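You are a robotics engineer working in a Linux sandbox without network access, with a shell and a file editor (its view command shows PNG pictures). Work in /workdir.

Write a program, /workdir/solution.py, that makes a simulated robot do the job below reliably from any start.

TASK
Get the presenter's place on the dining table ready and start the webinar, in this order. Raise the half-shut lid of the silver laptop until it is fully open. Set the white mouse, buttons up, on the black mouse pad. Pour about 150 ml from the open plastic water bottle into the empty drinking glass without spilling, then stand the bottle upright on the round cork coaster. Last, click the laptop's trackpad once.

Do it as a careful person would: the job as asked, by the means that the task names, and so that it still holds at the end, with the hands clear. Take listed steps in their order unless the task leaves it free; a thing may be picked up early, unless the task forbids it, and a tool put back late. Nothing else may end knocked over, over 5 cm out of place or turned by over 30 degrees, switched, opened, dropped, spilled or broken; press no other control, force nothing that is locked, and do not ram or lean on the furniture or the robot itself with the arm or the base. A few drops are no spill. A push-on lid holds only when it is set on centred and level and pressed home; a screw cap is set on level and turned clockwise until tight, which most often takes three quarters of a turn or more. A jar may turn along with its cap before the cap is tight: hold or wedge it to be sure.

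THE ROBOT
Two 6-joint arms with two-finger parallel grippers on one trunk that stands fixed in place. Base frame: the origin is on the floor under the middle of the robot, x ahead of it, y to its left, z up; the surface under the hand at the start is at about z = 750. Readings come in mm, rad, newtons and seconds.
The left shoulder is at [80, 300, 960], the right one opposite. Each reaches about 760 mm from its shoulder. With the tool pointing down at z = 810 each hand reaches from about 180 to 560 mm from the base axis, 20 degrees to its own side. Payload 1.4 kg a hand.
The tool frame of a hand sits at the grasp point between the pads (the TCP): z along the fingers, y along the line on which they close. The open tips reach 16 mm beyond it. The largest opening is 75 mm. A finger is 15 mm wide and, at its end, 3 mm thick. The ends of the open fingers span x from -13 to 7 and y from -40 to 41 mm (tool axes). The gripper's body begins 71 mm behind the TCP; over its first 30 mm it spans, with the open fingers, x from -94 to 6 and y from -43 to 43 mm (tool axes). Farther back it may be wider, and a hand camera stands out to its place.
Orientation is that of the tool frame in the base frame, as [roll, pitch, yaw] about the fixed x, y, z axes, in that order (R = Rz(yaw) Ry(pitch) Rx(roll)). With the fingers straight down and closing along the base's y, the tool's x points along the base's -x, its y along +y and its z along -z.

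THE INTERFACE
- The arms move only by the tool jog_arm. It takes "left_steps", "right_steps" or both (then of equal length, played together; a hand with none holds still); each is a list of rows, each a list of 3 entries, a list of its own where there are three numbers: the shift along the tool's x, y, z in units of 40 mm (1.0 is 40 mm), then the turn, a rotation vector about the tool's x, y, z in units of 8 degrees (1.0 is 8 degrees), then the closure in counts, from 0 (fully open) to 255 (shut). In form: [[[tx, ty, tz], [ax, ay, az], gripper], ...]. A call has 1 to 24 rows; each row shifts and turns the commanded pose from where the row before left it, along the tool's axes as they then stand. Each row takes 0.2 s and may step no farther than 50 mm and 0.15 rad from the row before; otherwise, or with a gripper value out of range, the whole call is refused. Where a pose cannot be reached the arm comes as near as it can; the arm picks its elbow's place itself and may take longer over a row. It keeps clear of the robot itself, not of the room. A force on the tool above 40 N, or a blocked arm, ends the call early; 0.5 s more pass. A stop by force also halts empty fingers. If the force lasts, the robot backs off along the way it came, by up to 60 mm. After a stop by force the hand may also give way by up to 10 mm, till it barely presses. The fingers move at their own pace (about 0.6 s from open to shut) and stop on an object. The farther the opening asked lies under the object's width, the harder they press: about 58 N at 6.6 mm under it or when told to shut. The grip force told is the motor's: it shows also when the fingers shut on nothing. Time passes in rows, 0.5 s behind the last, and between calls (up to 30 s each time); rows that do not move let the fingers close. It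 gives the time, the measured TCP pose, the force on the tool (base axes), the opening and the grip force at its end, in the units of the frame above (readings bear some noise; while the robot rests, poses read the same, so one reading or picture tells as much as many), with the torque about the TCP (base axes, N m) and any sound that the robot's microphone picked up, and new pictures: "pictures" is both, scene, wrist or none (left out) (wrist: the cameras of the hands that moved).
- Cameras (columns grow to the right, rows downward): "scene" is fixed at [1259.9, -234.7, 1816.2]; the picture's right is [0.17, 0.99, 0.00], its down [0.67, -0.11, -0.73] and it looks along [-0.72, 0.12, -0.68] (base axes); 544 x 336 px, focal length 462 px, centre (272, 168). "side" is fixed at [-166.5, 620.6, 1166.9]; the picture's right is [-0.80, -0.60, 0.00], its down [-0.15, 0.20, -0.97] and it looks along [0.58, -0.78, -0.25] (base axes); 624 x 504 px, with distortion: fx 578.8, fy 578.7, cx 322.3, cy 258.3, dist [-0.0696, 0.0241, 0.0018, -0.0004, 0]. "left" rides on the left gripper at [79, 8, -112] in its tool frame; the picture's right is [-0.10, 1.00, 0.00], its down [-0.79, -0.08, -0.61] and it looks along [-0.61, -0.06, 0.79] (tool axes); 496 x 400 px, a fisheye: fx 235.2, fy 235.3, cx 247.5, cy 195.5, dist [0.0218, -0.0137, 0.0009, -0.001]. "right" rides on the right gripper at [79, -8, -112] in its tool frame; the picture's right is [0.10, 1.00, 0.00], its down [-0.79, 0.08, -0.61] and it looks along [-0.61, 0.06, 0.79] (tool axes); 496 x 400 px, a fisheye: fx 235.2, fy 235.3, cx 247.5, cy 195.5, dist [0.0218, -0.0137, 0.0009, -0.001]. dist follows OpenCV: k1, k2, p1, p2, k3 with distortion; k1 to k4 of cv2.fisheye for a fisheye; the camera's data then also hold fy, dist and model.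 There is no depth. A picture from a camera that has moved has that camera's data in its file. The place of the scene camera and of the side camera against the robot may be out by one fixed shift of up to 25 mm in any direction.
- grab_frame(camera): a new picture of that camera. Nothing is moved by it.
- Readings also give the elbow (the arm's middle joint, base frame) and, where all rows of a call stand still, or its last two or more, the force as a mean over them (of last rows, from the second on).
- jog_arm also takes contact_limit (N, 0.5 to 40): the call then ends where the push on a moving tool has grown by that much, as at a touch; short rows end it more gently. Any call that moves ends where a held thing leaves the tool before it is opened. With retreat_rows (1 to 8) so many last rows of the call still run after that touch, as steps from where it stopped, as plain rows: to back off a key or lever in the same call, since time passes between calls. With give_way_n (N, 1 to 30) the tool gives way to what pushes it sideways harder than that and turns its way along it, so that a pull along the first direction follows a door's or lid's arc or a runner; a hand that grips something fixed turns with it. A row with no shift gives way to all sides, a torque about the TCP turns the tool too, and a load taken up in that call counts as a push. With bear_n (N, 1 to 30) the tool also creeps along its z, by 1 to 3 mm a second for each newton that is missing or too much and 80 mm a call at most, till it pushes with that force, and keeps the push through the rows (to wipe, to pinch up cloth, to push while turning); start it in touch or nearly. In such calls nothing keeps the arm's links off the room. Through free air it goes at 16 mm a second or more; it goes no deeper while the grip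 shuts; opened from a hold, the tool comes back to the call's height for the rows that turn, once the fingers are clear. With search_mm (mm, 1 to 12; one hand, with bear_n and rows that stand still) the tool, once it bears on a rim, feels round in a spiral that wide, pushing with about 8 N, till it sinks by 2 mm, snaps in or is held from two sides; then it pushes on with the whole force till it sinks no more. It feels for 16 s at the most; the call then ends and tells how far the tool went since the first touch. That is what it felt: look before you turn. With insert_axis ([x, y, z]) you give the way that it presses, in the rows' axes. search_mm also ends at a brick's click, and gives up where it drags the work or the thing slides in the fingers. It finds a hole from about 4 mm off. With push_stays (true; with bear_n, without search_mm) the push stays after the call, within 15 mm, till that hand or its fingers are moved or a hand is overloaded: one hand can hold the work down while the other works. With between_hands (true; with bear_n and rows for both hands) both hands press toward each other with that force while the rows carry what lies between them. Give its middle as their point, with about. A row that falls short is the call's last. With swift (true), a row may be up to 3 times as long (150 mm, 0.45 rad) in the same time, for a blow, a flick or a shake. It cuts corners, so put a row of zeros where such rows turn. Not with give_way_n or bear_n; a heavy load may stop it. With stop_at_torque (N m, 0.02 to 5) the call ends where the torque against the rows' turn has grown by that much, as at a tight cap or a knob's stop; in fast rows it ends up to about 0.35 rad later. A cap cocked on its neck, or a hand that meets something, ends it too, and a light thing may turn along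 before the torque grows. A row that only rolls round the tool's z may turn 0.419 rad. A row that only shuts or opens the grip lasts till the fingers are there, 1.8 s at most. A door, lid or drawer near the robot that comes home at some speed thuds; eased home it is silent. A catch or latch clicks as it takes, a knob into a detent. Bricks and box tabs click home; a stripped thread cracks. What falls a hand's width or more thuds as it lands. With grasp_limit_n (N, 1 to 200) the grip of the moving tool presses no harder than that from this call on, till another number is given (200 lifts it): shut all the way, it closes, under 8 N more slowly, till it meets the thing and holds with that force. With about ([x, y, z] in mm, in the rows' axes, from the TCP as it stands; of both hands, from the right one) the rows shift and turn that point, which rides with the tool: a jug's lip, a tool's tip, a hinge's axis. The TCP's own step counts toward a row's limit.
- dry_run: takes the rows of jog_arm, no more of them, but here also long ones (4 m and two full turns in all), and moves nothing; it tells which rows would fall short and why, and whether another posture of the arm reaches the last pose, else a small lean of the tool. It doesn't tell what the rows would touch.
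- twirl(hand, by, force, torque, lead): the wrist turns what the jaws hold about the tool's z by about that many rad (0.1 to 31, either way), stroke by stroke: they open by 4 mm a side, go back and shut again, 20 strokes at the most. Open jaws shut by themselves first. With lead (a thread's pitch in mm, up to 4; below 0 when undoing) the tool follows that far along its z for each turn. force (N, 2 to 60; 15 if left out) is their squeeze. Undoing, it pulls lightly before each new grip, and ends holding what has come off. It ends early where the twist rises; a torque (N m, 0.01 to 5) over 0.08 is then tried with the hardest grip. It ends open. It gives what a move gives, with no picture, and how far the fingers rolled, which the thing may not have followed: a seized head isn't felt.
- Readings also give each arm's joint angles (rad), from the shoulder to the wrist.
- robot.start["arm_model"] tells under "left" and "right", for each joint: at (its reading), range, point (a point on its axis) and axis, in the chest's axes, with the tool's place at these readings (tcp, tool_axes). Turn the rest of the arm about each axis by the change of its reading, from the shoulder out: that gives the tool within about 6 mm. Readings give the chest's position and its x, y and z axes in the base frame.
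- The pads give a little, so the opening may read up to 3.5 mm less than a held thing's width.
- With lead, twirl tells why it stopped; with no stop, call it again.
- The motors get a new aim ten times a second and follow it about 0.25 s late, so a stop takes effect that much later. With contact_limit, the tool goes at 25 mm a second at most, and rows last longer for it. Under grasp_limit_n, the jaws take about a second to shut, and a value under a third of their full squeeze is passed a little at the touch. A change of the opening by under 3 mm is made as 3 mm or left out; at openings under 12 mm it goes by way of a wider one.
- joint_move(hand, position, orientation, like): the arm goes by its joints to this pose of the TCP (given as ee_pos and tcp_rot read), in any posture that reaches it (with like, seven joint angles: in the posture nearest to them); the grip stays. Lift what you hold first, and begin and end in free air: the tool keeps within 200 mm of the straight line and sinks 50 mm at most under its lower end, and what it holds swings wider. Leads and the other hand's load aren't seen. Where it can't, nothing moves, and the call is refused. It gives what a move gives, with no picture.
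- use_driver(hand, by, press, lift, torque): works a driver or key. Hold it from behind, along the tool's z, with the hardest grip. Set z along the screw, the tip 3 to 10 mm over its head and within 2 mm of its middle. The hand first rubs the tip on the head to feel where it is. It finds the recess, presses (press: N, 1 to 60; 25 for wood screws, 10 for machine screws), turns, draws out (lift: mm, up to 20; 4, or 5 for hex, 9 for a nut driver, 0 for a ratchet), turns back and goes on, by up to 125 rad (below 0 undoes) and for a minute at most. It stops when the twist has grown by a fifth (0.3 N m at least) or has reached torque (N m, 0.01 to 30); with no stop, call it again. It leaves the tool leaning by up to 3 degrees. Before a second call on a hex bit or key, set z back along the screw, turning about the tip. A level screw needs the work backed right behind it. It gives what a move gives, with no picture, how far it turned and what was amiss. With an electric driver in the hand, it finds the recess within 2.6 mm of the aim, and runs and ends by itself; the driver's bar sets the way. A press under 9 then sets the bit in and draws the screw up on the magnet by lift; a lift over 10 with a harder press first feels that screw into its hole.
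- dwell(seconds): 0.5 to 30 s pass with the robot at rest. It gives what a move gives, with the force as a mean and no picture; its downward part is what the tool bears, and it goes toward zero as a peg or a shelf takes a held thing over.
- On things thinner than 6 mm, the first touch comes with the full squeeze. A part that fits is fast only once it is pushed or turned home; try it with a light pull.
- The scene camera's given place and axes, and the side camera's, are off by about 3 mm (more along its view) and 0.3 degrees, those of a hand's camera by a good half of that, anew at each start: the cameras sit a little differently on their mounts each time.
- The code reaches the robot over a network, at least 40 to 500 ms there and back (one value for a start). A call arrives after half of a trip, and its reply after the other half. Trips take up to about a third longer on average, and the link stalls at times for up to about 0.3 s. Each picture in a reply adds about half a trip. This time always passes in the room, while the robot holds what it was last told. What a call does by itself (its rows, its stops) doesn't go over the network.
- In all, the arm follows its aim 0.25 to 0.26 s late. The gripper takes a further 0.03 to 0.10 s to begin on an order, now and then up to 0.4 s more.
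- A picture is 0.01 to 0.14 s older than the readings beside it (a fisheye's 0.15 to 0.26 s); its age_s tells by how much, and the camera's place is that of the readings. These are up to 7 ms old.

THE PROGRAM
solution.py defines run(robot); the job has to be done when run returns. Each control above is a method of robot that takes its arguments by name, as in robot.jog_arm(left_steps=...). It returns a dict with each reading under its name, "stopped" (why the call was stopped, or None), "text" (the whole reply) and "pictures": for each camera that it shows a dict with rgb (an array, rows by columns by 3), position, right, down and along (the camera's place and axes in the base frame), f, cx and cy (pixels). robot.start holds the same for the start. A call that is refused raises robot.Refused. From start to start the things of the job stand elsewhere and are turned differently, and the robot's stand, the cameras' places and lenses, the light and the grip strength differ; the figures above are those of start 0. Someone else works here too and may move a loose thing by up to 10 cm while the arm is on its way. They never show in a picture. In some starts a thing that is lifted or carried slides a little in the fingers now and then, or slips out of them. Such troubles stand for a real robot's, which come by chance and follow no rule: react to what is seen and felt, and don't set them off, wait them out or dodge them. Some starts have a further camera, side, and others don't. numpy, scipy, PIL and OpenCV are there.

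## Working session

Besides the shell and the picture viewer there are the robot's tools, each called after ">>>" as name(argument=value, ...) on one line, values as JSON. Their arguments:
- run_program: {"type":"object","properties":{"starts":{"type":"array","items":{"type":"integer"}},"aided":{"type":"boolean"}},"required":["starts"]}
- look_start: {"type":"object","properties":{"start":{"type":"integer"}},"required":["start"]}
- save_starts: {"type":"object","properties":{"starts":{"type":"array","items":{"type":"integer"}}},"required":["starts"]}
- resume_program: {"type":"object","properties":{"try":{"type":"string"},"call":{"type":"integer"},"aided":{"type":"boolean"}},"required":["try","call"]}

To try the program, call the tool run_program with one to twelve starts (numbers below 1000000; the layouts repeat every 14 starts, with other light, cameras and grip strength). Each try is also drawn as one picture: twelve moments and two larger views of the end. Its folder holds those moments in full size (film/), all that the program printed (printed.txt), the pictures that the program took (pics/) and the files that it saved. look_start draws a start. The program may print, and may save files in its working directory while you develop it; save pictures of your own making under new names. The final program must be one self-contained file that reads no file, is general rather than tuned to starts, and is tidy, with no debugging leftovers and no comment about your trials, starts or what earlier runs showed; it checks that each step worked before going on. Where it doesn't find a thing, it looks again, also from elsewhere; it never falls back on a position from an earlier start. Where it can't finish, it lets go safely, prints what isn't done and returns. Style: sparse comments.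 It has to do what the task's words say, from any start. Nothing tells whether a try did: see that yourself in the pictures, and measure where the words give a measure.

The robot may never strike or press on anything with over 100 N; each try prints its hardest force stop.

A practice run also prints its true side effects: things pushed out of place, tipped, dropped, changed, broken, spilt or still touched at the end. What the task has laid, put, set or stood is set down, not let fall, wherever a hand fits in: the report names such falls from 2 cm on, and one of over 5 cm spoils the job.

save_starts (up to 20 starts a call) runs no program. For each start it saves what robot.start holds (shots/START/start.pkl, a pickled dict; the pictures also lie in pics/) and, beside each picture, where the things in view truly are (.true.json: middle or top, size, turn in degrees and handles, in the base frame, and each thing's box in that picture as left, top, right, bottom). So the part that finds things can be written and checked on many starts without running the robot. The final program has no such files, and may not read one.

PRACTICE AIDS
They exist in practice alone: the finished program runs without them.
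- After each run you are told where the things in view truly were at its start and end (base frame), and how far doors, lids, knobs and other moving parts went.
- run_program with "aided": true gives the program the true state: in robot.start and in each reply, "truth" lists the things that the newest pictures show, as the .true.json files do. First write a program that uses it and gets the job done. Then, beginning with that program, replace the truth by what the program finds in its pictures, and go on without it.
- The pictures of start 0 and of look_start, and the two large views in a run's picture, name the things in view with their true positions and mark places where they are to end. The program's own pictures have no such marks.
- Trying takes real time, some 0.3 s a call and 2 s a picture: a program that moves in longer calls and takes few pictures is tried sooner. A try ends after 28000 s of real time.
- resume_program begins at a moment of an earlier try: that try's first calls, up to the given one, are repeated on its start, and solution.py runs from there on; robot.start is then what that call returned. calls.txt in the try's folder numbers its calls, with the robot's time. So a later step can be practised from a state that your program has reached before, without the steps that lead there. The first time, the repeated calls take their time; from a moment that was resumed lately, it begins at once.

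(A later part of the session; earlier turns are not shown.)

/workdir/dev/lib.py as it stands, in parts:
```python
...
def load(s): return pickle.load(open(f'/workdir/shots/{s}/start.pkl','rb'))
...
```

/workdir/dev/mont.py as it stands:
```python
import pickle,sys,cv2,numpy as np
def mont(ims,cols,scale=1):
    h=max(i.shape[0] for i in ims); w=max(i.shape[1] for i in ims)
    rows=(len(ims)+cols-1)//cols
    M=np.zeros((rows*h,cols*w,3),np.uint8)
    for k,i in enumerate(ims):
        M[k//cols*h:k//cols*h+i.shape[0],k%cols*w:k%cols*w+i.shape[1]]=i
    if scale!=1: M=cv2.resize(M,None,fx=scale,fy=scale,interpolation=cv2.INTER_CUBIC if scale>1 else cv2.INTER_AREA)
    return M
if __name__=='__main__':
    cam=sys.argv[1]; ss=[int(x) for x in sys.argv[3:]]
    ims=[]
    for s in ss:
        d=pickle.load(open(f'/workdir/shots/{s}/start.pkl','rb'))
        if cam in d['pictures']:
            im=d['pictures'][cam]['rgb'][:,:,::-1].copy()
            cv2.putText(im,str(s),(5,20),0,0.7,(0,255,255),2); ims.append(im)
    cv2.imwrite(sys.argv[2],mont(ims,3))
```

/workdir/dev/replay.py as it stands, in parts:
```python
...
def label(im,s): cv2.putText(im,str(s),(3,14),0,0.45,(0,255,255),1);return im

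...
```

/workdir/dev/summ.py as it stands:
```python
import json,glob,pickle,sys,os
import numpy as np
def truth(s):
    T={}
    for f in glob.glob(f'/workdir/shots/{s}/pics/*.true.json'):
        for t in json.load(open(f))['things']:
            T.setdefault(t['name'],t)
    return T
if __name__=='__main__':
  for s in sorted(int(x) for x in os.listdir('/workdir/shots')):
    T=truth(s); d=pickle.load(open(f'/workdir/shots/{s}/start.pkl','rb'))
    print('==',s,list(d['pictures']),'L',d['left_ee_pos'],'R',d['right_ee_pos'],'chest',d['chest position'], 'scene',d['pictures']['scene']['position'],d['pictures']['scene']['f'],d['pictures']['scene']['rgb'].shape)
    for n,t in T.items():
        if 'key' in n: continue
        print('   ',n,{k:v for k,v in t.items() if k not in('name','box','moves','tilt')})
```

View /workdir/view/a.png

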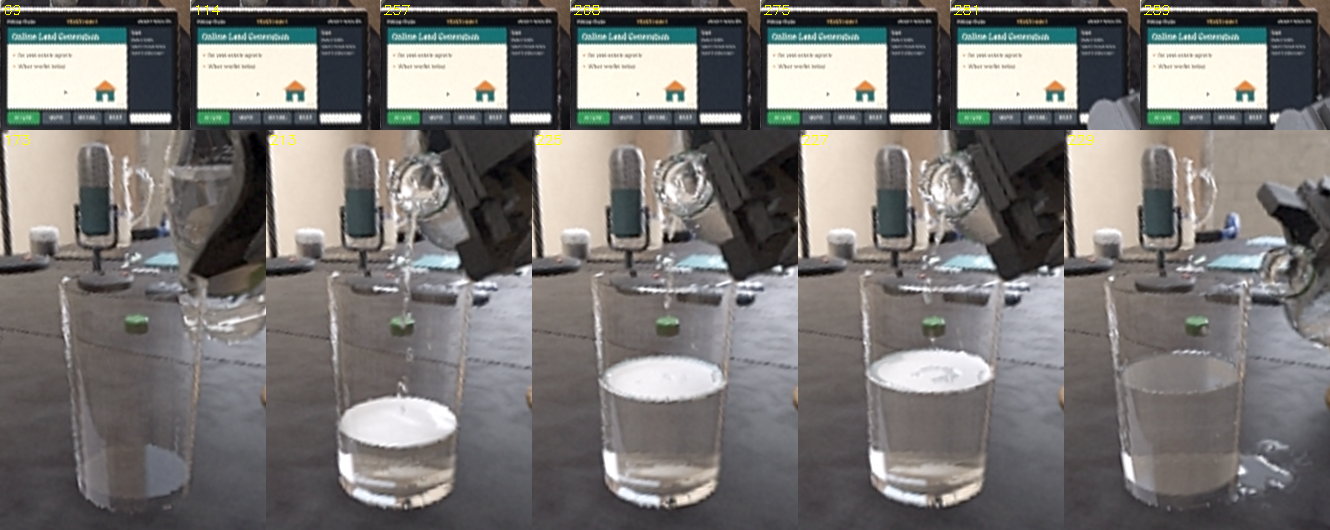

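```bash
cd /workdir; ls; ls dev src exp; wc -l src/*; cat dev/build.sh; cat src/job.py
```

```text
__pycache__
bak
cache
dev
exp
pics
runs
shots
solution.py
src
start0
view
dev:
a1.py
a10.py
a11.py
a12.py
a13.py
a14.py
a15.py
a16.py
a17.py
a18.py
a19.py
a2.py
a20.py
a21.py
a22.py
a23.py
a24.py
a25.py
a26.py
a3.py
a4.py
a5.py
a6.py
a7.py
a8.py
a9.py
all.sh
am.py
armov.py
b1.py
b1r.py
b2.py
b2r.py
b3.py
ba0.py
build.sh
checks.py
dump.py
f1.py
f2.py
f3.py
f4.py
f5.py
fit0.py
g2.py
g3.py
gauge.py
grip.py
grip2.py
h1.py
h2.py
ideal.py
lagmax.py
lay.py
lib.py
logwrap.py
m1.py
m2.py
mask.py
mkcache.py
mkchecks.py
mont.py
ov.py
p1.py
replay.py
scr.py
see0.py
short.py
show.py
slides.py
stress.py
summ.py
t_cal.py
t_kin.py
t_plan.py
t_plan2.py
t_see.py
t_van.py
top.py
v1.py
verify.py
wheel.py
world_old.py

exp:
_t.py
common.py
e1.py
e10.py
e11.py
e12.py
e13.py
e2.py
e3.py
e4.py
e5.py
e6.py
e7.py
e8.py
e9.py

src:
ORDER
calib.py
cam.py
head.py
job.py
kin.py
plan.py
rig.py
see.py
shapes.py
watch.py
world.py
    1 src/ORDER
  176 src/calib.py
   87 src/cam.py
    9 src/head.py
  377 src/job.py
  109 src/kin.py
  143 src/plan.py
  160 src/rig.py
  247 src/see.py
   91 src/shapes.py
  157 src/watch.py
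  177 src/world.py
 1734 total
#!/bin/bash
# usage: build.sh [exp file]   (no argument: logged build; "final": plain build)
cd /workdir; : > solution.py; first=1
for f in $(cat src/ORDER); do [ -f src/$f.py ] || continue; [ $first = 1 ] || printf '\n\n' >> solution.py; first=0; cat src/$f.py >> solution.py; done
if [ "$1" != final ]; then [ -n "$1" ] && cat $1 >> solution.py; cat dev/logwrap.py >> solution.py; fi
python3 -m py_compile solution.py && wc -l solution.py
GRIPS = [(np.radians(18), 105, 14), (np.radians(8), 105, 5), (np.radians(24), 112, 10)]
POUR_LEVEL = np.interp(150, millilitres(LEVELS), LEVELS)
NOTHING = np.zeros((0, 4))


class Job:
    """The steps of the work. Each ends with a look at its result, and is done anew while that is wanting."""

    def __init__(self, robot):
        self.rig = Rig(robot)
        self.world = World(self.rig)
        self.watch = Watch(self.world)
        self.at = self.world.at
        self.hand = self.thing = self.grip = self.width = None
        self.level, self.clicks = GLASS_FLOOR, 0

    def to_do(self):
        at = self.at
        steps = [("open the laptop", self.open_lid, "laptop" in at and at["laptop"][3] > LID_OPEN - 0.03),
                 ("set the mouse on its pad", self.move_mouse, self.lies_on("mouse", "pad", 25)),
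                 ("pour the water", self.pour, self.level > POUR_LEVEL - 6),
                 ("stand the bottle on the coaster", self.stand_bottle, self.lies_on("bottle", "coaster", 15)),
                 ("click the trackpad", self.click, self.clicks > 0)]
        return [(words, step) for words, step, done in steps if not done]

    def lies_on(self, name, base, within):
        if not {name, base} <= set(self.at) - self.watch.lost:
            return False
        return np.linalg.norm(self.at[name][:2] - self.seat(base)[:2]) < within

    def seat(self, base):
        place = self.at[base]
        return place + COASTER_TOP * UP if base == "coaster" else place[:3] + rot(2, place[3]) @ [-20, 0, PAD_TOP]

    def work(self):
        self.watch.survey()
        tries = collections.Counter()
        while self.to_do():
            words, step = self.to_do()[0]
            tries[words] += 1
            if tries[words] > 10:
                raise Trouble(f"too many attempts to {words}")
            try:
                self.take_stock()
                if (words, step) == self.to_do()[0]:
                    step()
            except Again as reason:
                print(f"Trying anew to {words}: {reason}")

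    def take_stock(self):
        self.notice_loss()
        for hand in self.free_hands():
            self.rig.fingers(hand, 75)
            self.watch.park(hand)
        for name in sorted(self.watch.lost):
            self.watch.seek(name)

    def finish(self):
        self.notice_loss()
        if self.thing:
            self.put_aside()
        for hand in SIDE:
            self.rig.fingers(hand, 75)
            self.watch.park(hand)

    def free_hands(self):
        return [hand for hand in SIDE if not self.thing or hand != self.hand]

    def choose(self, rank, *args):
        """The free hand whose plan rates best, and that plan."""
        plans = [(score, hand, *plan) for hand in self.free_hands() for score, *plan in rank(self.world, hand, *args) if score > 0]
        if not plans:
            raise Trouble("neither hand has room for the next move")
        return max(plans, key=lambda plan: plan[0])[1:]

    def keep_near(self, *places):
        self.world.depth = max(place[0] for place in places) + 100

    def move(self, hand, p, R, speed=60.0, **options):
        self.watch.glide(hand, straight(hand, self.rig.pose(hand), (p, R))[0], speed, **options)

    def back_off(self, hand, p, R):
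        self.rig.glide(hand, straight(hand, self.rig.pose(hand), (p, R))[0], 70)

    def reach(self, hand, name, plan, opening, pause):
        """Moves in along the planned poses, with a fresh look at the thing from the first one and at the pause."""
        P, R = plan()
        entry = P[0], R[0]
        self.rig.fingers(hand, opening)
        self.watch.travel(hand, ik(hand, *entry)[0])
        try:
            for k in (0, pause):
                if k:
                    self.move(hand, P[k], R[k], keep_trim=True)
                self.watch.check(name)
                P, R = plan()
                if np.linalg.norm(logm(R[0].T @ entry[1])) > 0.25:
                    raise Again(f"the {name} has turned")
                self.rig.settle(hand, P[k], R[k])
            self.move(hand, P[-1], R[-1], 40, keep_trim=True)
            if self.rig.settle(hand, P[-1], R[-1], tries=3) > 8:
                raise Again(f"the hand did not get to the {name}")
        except Again:
            self.back_off(hand, *entry)
            raise
        return entry

    def take(self, hand, name, grip, entry, force, width, kg):
        rig, opening = self.rig, self.rig.gap(hand)
        if abs(rig.fingers(hand, 0, grasp_limit_n=force) - width) > 6:
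            rig.fingers(hand, opening)
            self.back_off(hand, *entry)
            raise Again(f"the fingers missed the {name}")
        self.hand, self.thing, self.grip, self.width = hand, name, grip, rig.gap(hand)
        self.world.held[hand] = bottle_balls(grip) if name == "bottle" else mouse_balls(grip)
        rig.load[hand] = kg
        del self.at[name]
        self.hoist()

    def hoist(self):
        """Lifts the held thing just clear of the table; the soft arm takes up its weight by degrees."""
        held = self.world.held[self.hand]
        for _ in range(4):
            p, R = self.rig.pose(self.hand)
            room = (p[2] + held[:, :3] @ R[2] - held[:, 3]).min() - TABLE
            if room > 14:
                break
            self.rig.glide(self.hand, straight(self.hand, (p, R), (p + (24 - room) * UP, R))[0], 18, rest=2)
            self.feel()
            if self.thing == "bottle":
                self.weigh_bottle()

    def feel(self):
        if abs(self.rig.gap(self.hand) - self.width) > 6:
            raise Again(f"the {self.thing} has slipped")

    def let_go(self, place):
        self.at[self.thing], self.thing = place, None
        self.world.held[self.hand], self.rig.load[self.hand] = NOTHING, 0.0

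    def notice_loss(self):
        """Where the fingers have lost their thing, takes them away from it and has it looked for."""
        if self.thing and abs(self.rig.gap(self.hand) - self.width) > 6:
            name, (p, R) = self.thing, self.rig.pose(self.hand)
            self.watch.lost.add(name)
            if name == "mouse":
                self.let_go(np.r_[p[:2], TABLE, np.arctan2(R[0, 1], -R[1, 1])])
                self.back_off(self.hand, p + 90 * UP, R)
            else:
                self.let_go(np.r_[(p + R @ bottle_grip(*self.grip)[0])[:2], TABLE])
                self.rig.fingers(self.hand, 75)
                self.back_off(self.hand, p - 85 * R[:, 2], R)

    def carry(self, p, R):
        self.hoist()
        path = self.world.low_route(self.hand, self.rig.pose(self.hand), (p, R), 0.3 if self.thing == "mouse" else 0.05)
        if path is None:
            raise Again(f"no clear way for the {self.thing}")
        self.watch.follow(self.hand, path, 100, turn=0.45, ease=True)
        self.feel()

    def set_down(self, place, P, R, opening):
        """Lowers the held thing to the last of the poses till its weight is off the hand, and leaves by the first."""
        rig, hand = self.rig, self.hand
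        if rig.settle(hand, P[-1] + 16 * UP, R[-1]) > 10:
            raise Again(f"the {self.thing} is not over its place")
        self.feel()
        self.move(hand, P[-1] - 2 * UP, R[-1], 20, keep_trim=True)
        rig.settle(hand, P[-1] - 2 * UP, R[-1], 3, 2)
        self.let_go(place)
        rig.glide(hand, straight(hand, rig.pose(hand), (P[-1] - 3 * UP, R[-1]))[0], 10)
        rig.fingers(hand, opening)
        self.back_off(hand, P[0], R[0])

    def put_aside(self):
        """Sets the held thing down on the nearest bare place."""
        places, (p, _) = self.watch.places, self.rig.pose(self.hand)
        room = np.min([distance(places + 15 * UP) for name, distance in self.world.things().items() if name != "table"], 0)
        for place in sorted(places[room > 75], key=lambda place: np.linalg.norm(place - p))[:200:25]:
            with contextlib.suppress(Again, Trouble):
                return self.put_bottle(place) if self.thing == "bottle" else self.put_mouse(place)

    def open_lid(self):
        rig, world = self.rig, self.world
        self.watch.check("laptop")
        self.keep_near(*world.laptop.front_corners())
        hand, fork = self.choose(rank_forks)
        self.reach(hand, "laptop", lambda: fork_poses(world.laptop, fork, world.laptop.angle, np.linspace(110, 0, 6)), FORK_GAP, 2)

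        def swing(by):
            start = fork_angle(world.laptop, rig.pose(hand)[0])
            P, R = fork_poses(world.laptop, fork, start + np.linspace(0, by, 2 + int(abs(by) / 0.1))[1:])
            stopped = rig.glide(hand, [rig.joints(hand), *ik(hand, P, R)[0]], 70, 0.3, keep_trim=by > 0)
            return stopped or rig.settle(hand, P[-1], R[-1], 4, 1) > 25

        try:
            for play in (FORK_PLAY, 0, 0):
                if swing(LID_OPEN + 0.05 - world.laptop.angle + play):
                    raise Again("the lid is stuck")
                self.watch.check("laptop")
                if world.laptop.angle > LID_OPEN:
                    break
        finally:
            swing(-FORK_PLAY)
            p, R = rig.pose(hand)
            self.back_off(hand, p - 110 * R[:, 2], R)
        self.watch.check("laptop")

    def move_mouse(self):
        world, at = self.world, self.at
        if self.thing != "mouse":
            self.watch.check("mouse", "pad")
            self.keep_near(at["mouse"], at["pad"], world.laptop.hinge)
            hand, hold = self.choose(rank_mouse_holds, self.seat("pad"))
            entry = self.reach(hand, "mouse", lambda: from_above(mouse_pose(at["mouse"], hold)), 70, 2)
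            self.take(hand, "mouse", hold, entry, 20, 56, 0.09)
        self.put_mouse(self.seat("pad"), "pad")
        self.watch.check("mouse")

    def put_mouse(self, spot, *base):
        hand = self.hand
        score, place = rank_mouse_puts(self.world, hand, spot, self.grip, self.rig.joints(hand)[5])[0]
        if score < 0:
            raise Trouble("the mouse cannot be set down there")
        P, R = from_above(mouse_pose(place, self.grip))
        self.carry(P[-1] + 18 * UP, R[-1])
        self.watch.check(*base)
        self.set_down(place, P, R, 70)

    def plan_bottle(self, pouring):
        """The hand and the grip that suit all that is still to be done with the bottle."""
        world, found = self.world, []
        for hand, grip in itertools.product(self.free_hands(), GRIPS):
            pick = rank_stands(world, hand, grip, self.at["bottle"], ("bottle",))[0]
            score = min(pick[0], rank_stands(world, hand, grip, self.seat("coaster"), ("bottle",))[0][0])
            if pouring and score > 0:
                score = min(score, rank_pours(world, hand, grip)[0][0])
            found.append((score - 3 * GRIPS.index(grip), hand, grip, *pick[1:]))
        if max(found)[0] < -6:
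            raise Trouble("neither hand has room to handle the bottle")
        return max(found)[1:]

    def pick_bottle(self, hand, grip, heading, lift):
        entry = self.reach(hand, "bottle", lambda: approach_poses(bottle_pose(grip, self.at["bottle"], heading), lift), 75, 2)
        self.take(hand, "bottle", grip, entry, 35, 62, 0.3)

    def weigh_bottle(self):
        self.rig.load[self.hand] = np.clip(self.rig.weigh(self.hand), 0.15, 0.6)

    def sight_grip(self, views):
        self.grip = fit_grip(views, self.rig.pose(self.hand), self.grip)
        self.world.held[self.hand] = bottle_balls(self.grip)

    def sits_well(self):
        pitch, height, depth = self.grip
        return -0.1 < pitch < 0.7 and height < 124 and depth > -4

    def plan_pour(self):
        """How to pour, and from where the other hand's camera sees the glass all the while."""
        world, glass, observer, plans = self.world, self.at["glass"], other_hand(self.hand), []
        points = glass + [[x, y, z] for x in (-22, 22) for y in (-22, 22) for z in (5, 60, 115)]
        for score, toward, spin in rank_pours(world, self.hand, self.grip):
            if score > -6 and all(np.cos(toward - plan[1]) < 0.9 or abs(spin - plan[2]) > 1 for plan in plans) and len(plans) < 10:
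                Q = ik(self.hand, *pour_poses(self.grip, glass, toward, spin, np.radians(np.arange(0, 111, 10))))[0]
                places = world.vantages(observer, points, 215, 0.4, None, ("glass", "other"), [world.other_arm(observer, Q)], [world.other_arm(observer, Q[4:])])
                plans.append((score - (1.5 * places[0][0] if places else 1000), toward, spin, places))
        if not any(plan[3] for plan in plans):
            raise Trouble("there is no room to pour with the glass in view")
        return max(plans, key=lambda plan: plan[0])[1:]

    def pour(self):
        rig, watch, at = self.rig, self.watch, self.at
        watch.check("glass", *({"bottle"} & set(at)))
        if not self.thing:
            self.keep_near(at["glass"], at["bottle"], at["coaster"])
            self.pick_bottle(*self.plan_bottle(True))
        hand, observer = self.hand, other_hand(self.hand)
        self.keep_near(at["glass"], at["coaster"], rig.pose(hand)[0])
        self.sight_grip([rig.look(hand)])
        if not self.sits_well():
            self.put_aside()
            raise Again("the bottle has slid in the fingers")
        toward, spin, places = self.plan_pour()

        def poses(*degrees):
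            return pour_poses(self.grip, at["glass"], toward, spin, np.radians(degrees))

        def lean(degrees, turn, **options):
            axis = rig.pose(hand)[1] @ bottle_grip(*self.grip)[1]
            start = np.degrees(np.arctan2(np.hypot(*axis[:2]), axis[2]))
            P, R = poses(*np.linspace(start, degrees, 2 + int(abs(degrees - start) / 6))[1:])
            return rig.glide(hand, [rig.joints(hand), *ik(hand, P, R)[0]], 100, turn, **options)

        self.carry(*(part[0] for part in poses(0)))
        if not watch.visit(observer, places):
            raise Again("no way to a view of the glass")
        watch.check("glass")
        try:
            lean(45, 0.35, ease=True)
            views = watch.check("glass")
            self.sight_grip([views[hand], views[observer]])
            if self.sits_well():
                self.trickle(lean, observer)
        finally:
            lean(50, 0.45, keep_trim=True)
            lean(0, 0.35, ease=True)
            self.weigh_bottle()

    def trickle(self, lean, observer):
        """Tips the bottle bit by bit, the slower the nearer the water comes to its mark."""
        rig, tilt, rate = self.rig, 45.0, 0.0
        gauge = Gauge(rig.snap(observer), self.at["glass"], self.level)
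        then = rig.read["time_s"]
        while self.level + rate < POUR_LEVEL:
            tilt += np.clip(0.045 * (POUR_LEVEL - self.level - 3 * rate), 0.1, 1.5) if gauge.wet else 2
            if tilt > 110:
                raise Trouble("the bottle is empty")
            if lean(tilt, 0.15, keep_trim=True):
                raise Again("the pouring arm was stopped")
            self.feel()
            rise = gauge.update(rig.snap(observer)) - self.level
            rate, then = max(rise, 0) / (rig.read["time_s"] - then), rig.read["time_s"]
            self.level = gauge.level
        lean(50, 0.45, keep_trim=True)
        self.level = gauge.update(rig.snap(observer))

    def stand_bottle(self):
        if not self.thing:
            self.watch.check("bottle", "coaster")
            self.pick_bottle(*self.plan_bottle(False))
        self.watch.check("coaster")
        self.put_bottle(self.seat("coaster"))
        self.watch.check("bottle")

    def put_bottle(self, foot):
        rig, hand = self.rig, self.hand
        self.sight_grip([rig.look(hand)])
        score, heading, lift = rank_stands(self.world, hand, self.grip, foot, ())[0]
        if score < -6:
            raise Trouble("the bottle cannot be stood there")
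        self.carry(*bottle_pose(self.grip, foot + 22 * UP, heading))
        self.sight_grip(list(self.watch.check().values()))
        self.set_down(foot, *approach_poses(bottle_pose(self.grip, foot, heading), lift), 75)

    def click(self):
        self.watch.check("laptop")
        if len(self.to_do()) > 1:
            raise Again("an earlier step no longer holds")
        self.keep_near(*self.world.laptop.front_corners())
        hand, spot, axes = self.choose(rank_presses)
        entry = self.reach(hand, "laptop", lambda: press_poses(hand, spot, axes, [90, 60, 35]), 0, 1)
        self.press(hand, spot, axes)
        self.back_off(hand, *entry)

    def press(self, hand, spot, axes):
        """Touches slowly and then bears down fast, so that the trackpad has no time to spring back."""
        rig = self.rig
        poses = press_poses(hand, spot, axes, [28, 21, 15, 10, 6, 2, -2, -6, -6, -6, -6], [0] * 8 + [0.15, 0.4, 0.6])
        trim = rig.trim(hand, rig.joints(hand))
        rows = [fk(hand, rig.command(hand, q) + trim) for q in ik(hand, *poses)[0]]
        stopped = rig.jog(hand, rows)
        self.clicks += (rig.read.get("heard") or "").count("click")
        if not stopped:
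            rig.jog(hand, rows[-2:-5:-1] + rows[1::-1])


def run(robot):
    job = Job(robot)
    for part in (job.work, job.finish):
        try:
            part()
        except Exception as reason:
            print("Stopped:", reason)
    if job.clicks > 1:
        print(f"The trackpad clicked {job.clicks} times.")
    left = [words for words, _ in job.to_do()]
    print("Not done: " + "; ".join(left) if left else f"All done, with about {millilitres(job.level):.0f} ml in the glass.")
```

```bash
cd /workdir; cat src/plan.py; cat exp/e13.py | tail -80; cat dev/replay.py
```

```text
def bottle_pose(grip, foot, heading):
    """The tool's pose that stands the held bottle upright on foot."""
    R = tool_axes(heading, grip[0])
    return foot - R @ bottle_grip(*grip)[0], R


def pour_poses(grip, glass, toward, spin, tilts):
    """The tool's poses that hold the lip over the glass while the bottle leans by tilts."""
    tilts = np.atleast_1d(tilts)
    ahead = rot(2, toward)[:, 0]
    lean = rot(2, toward) @ rot(1, tilts) @ rot(2, -toward)
    back = np.interp(tilts, np.radians([0, 30, 55]), [85, 45, 12])
    height = np.maximum(np.interp(tilts, np.radians([30, 60, 85]), [55, 30, 24]) + GLASS_TOP,
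                        28 + BOTTLE_TOP * np.cos(tilts) + 21 * np.sin(tilts))
    lip = np.r_[glass[:2], TABLE] - back[:, None] * ahead + height[:, None] * UP
    p, R = bottle_pose(grip, -BOTTLE_TOP * UP - LIP_R * ahead, toward + spin)
    return lip + lean @ p, lean @ R


def rate(world, hand, poses, **options):
    """How comfortably a run of poses fits: by the clearance in mm and the distance to the joints' limits."""
    Q, margin = ik(hand, *poses)
    if margin.min() < 0.04 or (len(Q) > 1 and np.abs(np.diff(Q, axis=0)).max() > 0.6):
        return -100.0
    room = world.clearance(hand, Q, **options).min()
    return min(room, 25, 120 * margin.min()) + 0.05 * min(room, 60) + 5 * min(margin.min(), 0.5)


def approach_poses(pose, lift):
    p, R = pose
    way = 85 * unit(-R[:, 2] + lift * UP) if lift < 2 else 120 * UP - 15 * R[:, 2]
    return p + np.linspace(1, 0, 6)[:, None] * way, np.repeat(R[None], 6, 0)


def rank_stands(world, hand, grip, foot, skip):
    """Headings and ways of approach for an open hand round a bottle that stands at foot, best first."""
    out = foot - arm_base(hand)
    found = []
    for turn, lift in itertools.product(np.radians(np.arange(-100, 101, 10)), (0, 0.6, 2)):
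        heading = np.arctan2(out[1], out[0]) + turn
        poses = approach_poses(bottle_pose(grip, foot, heading), lift)
        found.append((rate(world, hand, poses, skip=skip, gap=75, held=np.zeros((0, 4))) - abs(turn) - 1.5 * lift, heading, lift))
    return sorted(found, reverse=True)


def rank_pours(world, hand, grip):
    tilts = np.radians(np.arange(0, 111, 10))
    found = []
    for toward, side, skew in itertools.product(np.radians(np.arange(0, 360, 15)), (-1, 1), np.radians([-60, -45, -30, -15, 0, 15, 30])):
        spin = side * (np.pi / 2 + skew)
        poses = pour_poses(grip, world.at["glass"], toward, spin, tilts)
        score = rate(world, hand, poses, skip=("bottle",), gap=62, held=bottle_balls(grip), slack={"glass": 12})
        found.append((score - 8 * abs(skew), toward, spin))
    return sorted(found, reverse=True)


def fork_poses(laptop, fork, angles, back=0.0):
    """The tool's poses with a corner of the lid between the parted fingers."""
    end, slant, flip = fork
    inward, across = -np.array([end * np.cos(slant), np.sin(slant), 0]), flip * UP
    at = np.array([end * (LAPTOP_WIDTH / 2 - 28), LAPTOP_DEPTH - 28, 6]) - np.multiply.outer(back, inward)
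    axes = laptop.lid_axes(np.atleast_1d(angles))
    p = laptop.hinge + (axes @ at[..., None])[..., 0]
    return p, np.broadcast_to(axes @ np.stack([np.cross(across, inward), across, inward], -1), (len(p), 3, 3))


def fork_angle(laptop, p):
    return np.arctan2((p - laptop.hinge)[2], (p - laptop.hinge) @ laptop.front) - np.arctan2(6, LAPTOP_DEPTH - 28)


def rank_forks(world, hand):
    laptop, way, found = world.laptop, np.linspace(0, 110, 5), []
    for fork in itertools.product((-1, 1), np.radians(np.arange(-15, 91, 15)), (-1, 1)):
        stages = [fork_poses(laptop, fork, np.linspace(laptop.angle, LID_OPEN + 0.2, 10)),
                  fork_poses(laptop, fork, laptop.angle, way), fork_poses(laptop, fork, LID_OPEN, way)]
        found.append((min(rate(world, hand, poses, skip=("lid",), gap=FORK_GAP) for poses in stages) - 2 * abs(fork[1] - 0.3), fork))
    return sorted(found, reverse=True)


def mouse_pose(place, hold):
    """Fingers across a mouse that lies at place (x, y, z, heading); hold: end, lean along and across, shift along."""
    end, lean, cant, shift = hold
    turn = rot(2, place[3] + end)
    return place[:3] + turn @ [shift, 0, MOUSE_GRIP_Z + 25 * abs(cant)], turn @ rot(0, cant) @ tool_axes(0, np.pi / 2 - lean)


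def mouse_balls(hold):
    p, R = mouse_pose(np.zeros(4), hold)
    return np.array([np.r_[([x, y, 14] - p) @ R, 15] for x in (-36, -12, 12, 36) for y in (-14, 14)])


def from_above(pose, height=100.0):
    way = unit(UP - pose[1][:, 2])
    return pose[0] + np.linspace(height, 0, 5)[:, None] * way, np.repeat(pose[1][None], 5, 0)


def rate_mouse(world, hand, place, hold):
    return rate(world, hand, from_above(mouse_pose(place, hold)), skip=("mouse",), gap=70, slack={"table": 25})


def rank_mouse_puts(world, hand, goal, hold, roll):
    places = [np.r_[goal, heading] for heading in np.radians(np.arange(0, 360, 15))]
    scores = [rate_mouse(world, hand, place, hold) - 0.5 * abs(ik(hand, *mouse_pose(place, hold))[0][5] - roll) for place in places]
    return sorted(zip(scores, places), key=lambda f: -f[0])


def rank_mouse_holds(world, hand, goal):
    picks = []
    for hold in itertools.product((0, np.pi), np.radians(np.arange(-27, 46, 9)), np.radians([0, -8, 8]), (0, -12, 12, -24, 24)):
        picks.append((rate_mouse(world, hand, world.at["mouse"], hold) - 6 * abs(hold[1]) - 35 * abs(hold[2]) - 0.17 * abs(hold[3]), hold))
    found = []
    for score, hold in sorted(picks, reverse=True)[:8]:
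        put = rank_mouse_puts(world, hand, goal, hold, ik(hand, *mouse_pose(world.at["mouse"], hold))[0][5])[0][0]
        found.append((min(score, put + 10) + 0.05 * put, hold))
    return sorted(found, reverse=True)


def press_poses(hand, spot, axes, millimetres, kilos=0.0):
    """The tool's poses on the line along which the soft arm gives way to an upward push on the shut fingertips.

    Aims beyond the spot on this line press straight down, so the tips do not skid."""
    corners = np.array([[x, y, 15.5] for x in (-5, 7) for y in (-3, 3)]) @ axes.T
    q = ik(hand, spot - corners[corners[:, 2] < corners[:, 2].min() + 1].mean(0), axes)[0]
    by_kg = droop(hand, q)
    mm_per_kg = np.linalg.norm(fk(hand, q + by_kg / 2)[0] - fk(hand, q - by_kg / 2)[0])
    return fk(hand, q + np.outer(kilos - np.array(millimetres) / mm_per_kg, by_kg))


def rank_presses(world, hand):
    """Flat fingers rate best: they bounce least."""
    laptop, found = world.laptop, []
    for off in (0, -20, 20):
        spot = laptop.hinge + TRACKPAD_AT * laptop.front + off * laptop.along + (LAPTOP_TOP - HINGE_Z) * UP
        out = spot - arm_base(hand)
        for turn, pitch, roll in itertools.product(*map(np.radians, ([-15, 0, 15], range(33, 70, 3), [0, -30, 30, -60, 60]))):
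            axes = tool_axes(np.arctan2(out[1], out[0]) + turn, pitch, roll)
            if ik(hand, spot - 15 * axes[:, 2], axes)[1] > 0.1:
                poses = press_poses(hand, spot, axes, [70, 35, 0])
                centres, radii = world.spheres(hand, ik(hand, *poses)[0][2:], 0)
                heel = (laptop.base()(centres[0]) - radii)[np.linalg.norm(centres[0] - spot, axis=1) > 45].min()
                score = rate(world, hand, poses, skip=("laptop",), gap=0, slack={"table": 10})
                found.append((score + 2 * min(heel, 10) - 30 * pitch - 0.15 * abs(off) - 6 * abs(turn) - 2 * abs(roll), spot, axes))
    return sorted(found, key=lambda f: -f[0])


def run(robot):
    job=Job(robot);job.watch.survey();job.open_lid();job.take_stock();g=job.rig;W=job.world;rng=np.random.default_rng(1)
    job.watch.check('laptop');job.keep_near(*W.laptop.front_corners())
    h,spot,best=job.choose(rank_presses)
    job.reach(h,"laptop",lambda:press_poses(h,spot,best,[90,60,35]),0,1)
    def rows_for(s,ax,mm,kg):
        trim=g.trim(h,g.joints(h))
        return [fk(h,g.command(h,q)+trim) for q in ik(h,*press_poses(h,s,ax,mm,kg))[0]]
    def title():
        v=g.snap('scene');a,b=np.meshgrid(np.linspace(170,-70,160),np.linspace(222,170,36));L=W.laptop
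        return cv2.remap(v.rgb[:,:,::-1].copy(),v.project(L.hinge+np.stack([a,b,0*a],-1)@L.lid_axes().T).astype(np.float32),None,cv2.INTER_CUBIC)
    out=[(None,0,'',title())]
    for i in range(40):
        dz=rng.uniform(-6,6);s=spot+rng.uniform(-1,1,3)*[8,8,0]+dz*UP
        ax=rot(2,rng.uniform(-.1,.1))@best
        P,R=press_poses(h,s,ax,[60,35])
        g.glide(h,[g.joints(h),ik(h,P[0],R[0])[0]],100);g.settle(h,P[0],R[0],2,1)
        g.glide(h,straight(h,g.pose(h),(P[1],R[1]))[0],40,keep_trim=True);g.settle(h,P[1],R[1],tries=3)
        rows=rows_for(s,ax,[28,21,15,10,6,2,-2,-6,-6,-6,-6],[0]*8+[.15,.4,.6]);st=g.jog(h,rows);n=(g.read.get('heard') or '').count('click')
        t1=title() if i<20 else None
        if not st: g.jog(h,rows[-2:-5:-1]+rows[1::-1])
        out.append((t1,dz,f"{n}{'s' if st else ''}{'+' if g.read.get('heard') and not st else ''}",title()))
    print(''.join(o[2] for o in out))
    import pickle;pickle.dump(out,open('titles.pkl','wb'))
    job.back_off(h,*(x[0] for x in press_poses(h,spot,best,[90])))
# replays a run offline through the current solution.py; usage: exec then replay(run)
exec(open('/workdir/dev/lib.py').read())
class Replay:
    class Refused(Exception): pass
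    def __init__(s,run):
        s.old=pickle.load(open(f'/workdir/runs/{run}/log.pkl','rb'));s.start=s.old[0][2];s.log=[s.old[0]];s.notes=[]
    def __getattr__(s,name):
        def call(**k):
            s.log.append(s.old[len(s.log)]);assert s.log[-1][0]==name,(len(s.log),name);return s.log[-1][2]
        return call
def aims(run):
    log=pickle.load(open(f'/workdir/runs/{run}/log.pkl','rb'));r=log[0][2];out=[]
    told=lambda r,h:(np.array(r[h+'_ee_pos']),Rotation.from_euler('xyz',r[h+'_tcp_rot']).as_matrix())
    A={h:told(r,h) for h in SIDE}
    for n,(name,k,r) in enumerate(log):
        if name=='joint_move': A[k['hand']]=(np.array(k['position']),Rotation.from_euler('xyz',k['orientation']).as_matrix())
        if name!='jog_arm':continue
        for h in SIDE:
            if h+'_steps' in k:
                p,R=A[h]
                for t,w,_ in k[h+'_steps']: p=p+R@np.array(t)*40;R=R@expm(np.array(w)*np.radians(8))
                A[h]=(p,R) if not r['stopped'] else told(r,h)
                out.append((n,h,(p,R),told(r,h),r,k))
    return out
def tr(r): return {t['name']:t for t in (r.get('truth') or [])}
def homes(V): return {v.hand:v.q for v in V[:4] if v.hand}
def calibrated(run,nsurvey=15):
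    V=load_views(run);cal=Calibration(homes(V));cal.survey(V[:nsurvey] if V[3].name=='side' else V[:nsurvey-1]);n=nsurvey if V[3].name=='side' else nsurvey-1
    for v in V[n:]: cal.register(v)
    return V,cal
RUNS=sorted([os.path.basename(p) for p in glob.glob('/workdir/runs/00[89]_start*')],key=lambda r:int(r.split('start')[1]))
def cached(run):
    f=f'/workdir/cache/{run}.pkl'
    if not os.path.exists(f):
        V,cal=calibrated(run)
        try: notes=dict((c,n) for n,c in pickle.load(open(f'/workdir/runs/{run}/notes.pkl','rb')))
        except Exception: notes={}
        T={}
        for v in V:
            v.note=notes.get(v.call);T=dict(T,**{t['name']:t for t in v.truth or []});v.T=T;v.reading={k:x for k,x in v.reading.items() if k not in('pictures','truth')}
        pickle.dump(([dict(v.__dict__,grey=None) for v in V],cal.x,cal.grain,cal.known),open(f,'wb'))
    D,x,grain,known=pickle.load(open(f,'rb'));V=[]
    for d in D:
        v=View.__new__(View);v.__dict__.update(d);v.edges={};v.grey=v.rgb.astype(np.float32).mean(-1);V.append(v)
    cal=Calibration(homes(V));cal.x[:]=x;cal.grain,cal.known=grain,known
    return V,cal
def upright(v,c,size=(150,170),px=0.5,gamma=0.7):
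    c=np.array(c,float);d=unit(c-v.pos);r=unit(np.cross(d,UP));u=np.cross(r,d)
    a,b=np.meshgrid(np.arange(-size[0]/2,size[0]/2,px),np.arange(size[1]/2,-size[1]/2,-px))
    uv=v.project(c+a[...,None]*r+b[...,None]*u).astype(np.float32)
    return cv2.remap(bgr(v,1,gamma),uv,None,cv2.INTER_CUBIC)
def label(im,s): cv2.putText(im,str(s),(3,14),0,0.45,(0,255,255),1);return im

NAMES={'glass':'drinking glass','bottle':'water bottle','coaster':'cork coaster','pad':'mouse pad','mouse':'computer mouse','laptop':'laptop lid'}
def true_state(T,name):
    t=T[NAMES[name]]
    if name=='laptop': return laptop_from(t).state
    s=np.r_[t['centre'][:2],750.]
    return np.r_[s,np.radians(t['yaw']+(90 if name=='mouse' else 60))] if name in('mouse','pad') else s
def err(name,s,T):
    d=s-true_state(T,name)
    if name=='laptop': d[2]=(d[2]+np.pi)%(2*np.pi)-np.pi;d[2:]=np.degrees(d[2:]);return d.round(1).tolist()
    if len(d)==4: m=np.pi if name=='mouse' else 2*np.pi;d[3]=np.degrees((d[3]+m/2)%m-m/2)
    return np.delete(d,2).round(1).tolist()
```

```bash
cd /workdir; export OMP_NUM_THREADS=1 OPENBLAS_NUM_THREADS=1; cat dev/lib.py; cat > dev/t121.py <<'E'
exec(open('/workdir/dev/replay.py').read())
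out=pickle.load(open('/workdir/runs/029_start121/titles.pkl','rb'))
ims=[]
for i,(t1,dz,h,t2) in enumerate(out):
    a=np.zeros_like(t2) if t1 is None else t1
    im=np.hstack([np.zeros((36,50,3),np.uint8),a,t2]).copy();label(im,f"{i} {h}");ims.append(im)
while len(ims)%2: ims.append(np.zeros_like(ims[0]))
n=len(ims)//2
M=np.hstack([np.vstack(ims[:n]),np.vstack(ims[n:])])
cv2.imwrite('/workdir/view/a.png',cv2.resize(M,None,fx=1.5,fy=1.5,interpolation=cv2.INTER_CUBIC))
E
python3 dev/t121.py; cat runs/029_start121/printed.txt | tail -20
```

```text
import sys,pickle,json,glob,os,time
for f in open('/workdir/src/ORDER').read().split():
    if os.path.exists(f'/workdir/src/{f}.py'): exec(compile(open(f'/workdir/src/{f}.py').read(),f'/workdir/src/{f}.py','exec'))
np.set_printoptions(precision=3,suppress=True,linewidth=200)
sys.path.insert(0,'/workdir/dev')
from summ import truth
from mont import mont
def load(s): return pickle.load(open(f'/workdir/shots/{s}/start.pkl','rb'))
def draw(im,v,P,col=(0,255,0),sc=1,closed=False,dots=False):
    uv=(v.project(P)+0.5)*sc-0.5
    if dots:
        for p in uv.reshape(-1,2): cv2.circle(im,tuple(int(x) for x in np.round(p)),1,col,-1)
    else: cv2.polylines(im,[np.round(uv*16).astype(np.int32)],closed,col,1,cv2.LINE_AA,4)
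def circ(c,r,z,n=48):
    a=np.linspace(0,2*np.pi,n); return np.stack([c[0]+r*np.cos(a),c[1]+r*np.sin(a),np.full(n,z)],-1)
def draw_truth(im,v,T,sc=1):
    if 'cork coaster' in T: draw(im,v,circ(T['cork coaster']['centre'],50,756),sc=sc)
    if 'water bottle' in T:
        c=T['water bottle']['centre']
        for r,z in((32,755),(14,963)): draw(im,v,circ(c,r,z),sc=sc)
    if 'drinking glass' in T:
        c=T['drinking glass']['centre']
        for r,z in((28,750),(35.5,860)): draw(im,v,circ(c,r,z),sc=sc)
    if 'computer mouse' in T:
        t=T['computer mouse'];R=rot(2,np.radians(t['yaw']));draw(im,v,np.array([[-29,-51,0],[29,-51,0],[29,51,0],[-29,51,0]])@R.T+t['centre'],sc=sc,closed=True)
    if 'laptop lid' in T:
        t=T['laptop lid'];a=unit(t['axis']);n=np.cross(UP,a);an=np.radians(t['now']);e=n*np.cos(an)+UP*np.sin(an);p=np.array(t['pivot'])
        def rect(e,p):
            c=[p-176*a,p+176*a,p+176*a+243*e,p-176*a+243*e,p-176*a]
            return np.concatenate([np.linspace(c[i],c[i+1],20) for i in range(4)])
        draw(im,v,rect(e,p),sc=sc);draw(im,v,rect(n,p+[0,0,3]),sc=sc)
def load_views(run):
    log=pickle.load(open(f'/workdir/runs/{run}/log.pkl','rb'));V=[];last=None
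    for n,(name,k,r) in enumerate(log):
        if 'left_joint angles' in r: last=r
        for c,p in r.get('pictures',{}).items():
            if c in SIDE:
                v=View(p,c,from_reading(c,last[c+'_joint angles']),0.45 if last[c+'_grasp_force']>5 and c=='right' and last[c+'_finger_gap']>40 else 0.,last[c+'_finger_gap'])
            else: v=View(p)
            v.name=c;v.truth=r.get('truth');v.reading=last;v.call=n
            V.append(v)
    return V
def bgr(v,sc=1,gamma=1):
    im=v.rgb[:,:,::-1].copy()
    if gamma!=1: im=(255*(im/255.)**gamma).astype(np.uint8)
    return cv2.resize(im,None,fx=sc,fy=sc,interpolation=cv2.INTER_CUBIC) if sc!=1 else im
class FakeRobot:
    def __init__(s,n): s.start=load(n)
def laptop_from(t):
    return Laptop(t['pivot'][0],t['pivot'][1],np.arctan2(t['axis'][1],t['axis'][0]),np.radians(t['now']))
def fake_world(s,after=True):
    g=Rig(FakeRobot(s));W=World(g);T=truth(s)
    W.laptop=laptop_from(T['laptop lid']);c=lambda n:np.r_[T[n]['centre'][:2],750.]
    W.bottle,W.glass,W.coaster,W.pad=c('water bottle'),c('drinking glass'),c('cork coaster'),c('mouse pad')
    W.mouse=np.r_[c('computer mouse'),np.radians(T['computer mouse']['yaw']+90)]
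    L=W.laptop;c=L.hinge+311*L.along-84*L.front;W.clutter=[(c,120,1150)]
    if after: W.laptop=Laptop(*L.state[:3],LID_OPEN);W.mouse[:2]=W.pad[:2]
    for h in SIDE:
        q=np.array([-0.3*SIDE[h],-0.5,1.95,1.2,0,0]);p,R=fk(h,q);g.read=dict(g.read);g.read[h+'_joint angles']=to_reading(h,q);g.read[h+'_ee_pos']=p;g.read[h+'_tcp_rot']=Rotation.from_matrix(R).as_euler('xyz')
    return W
1111111111111111111111111111111111111111
```

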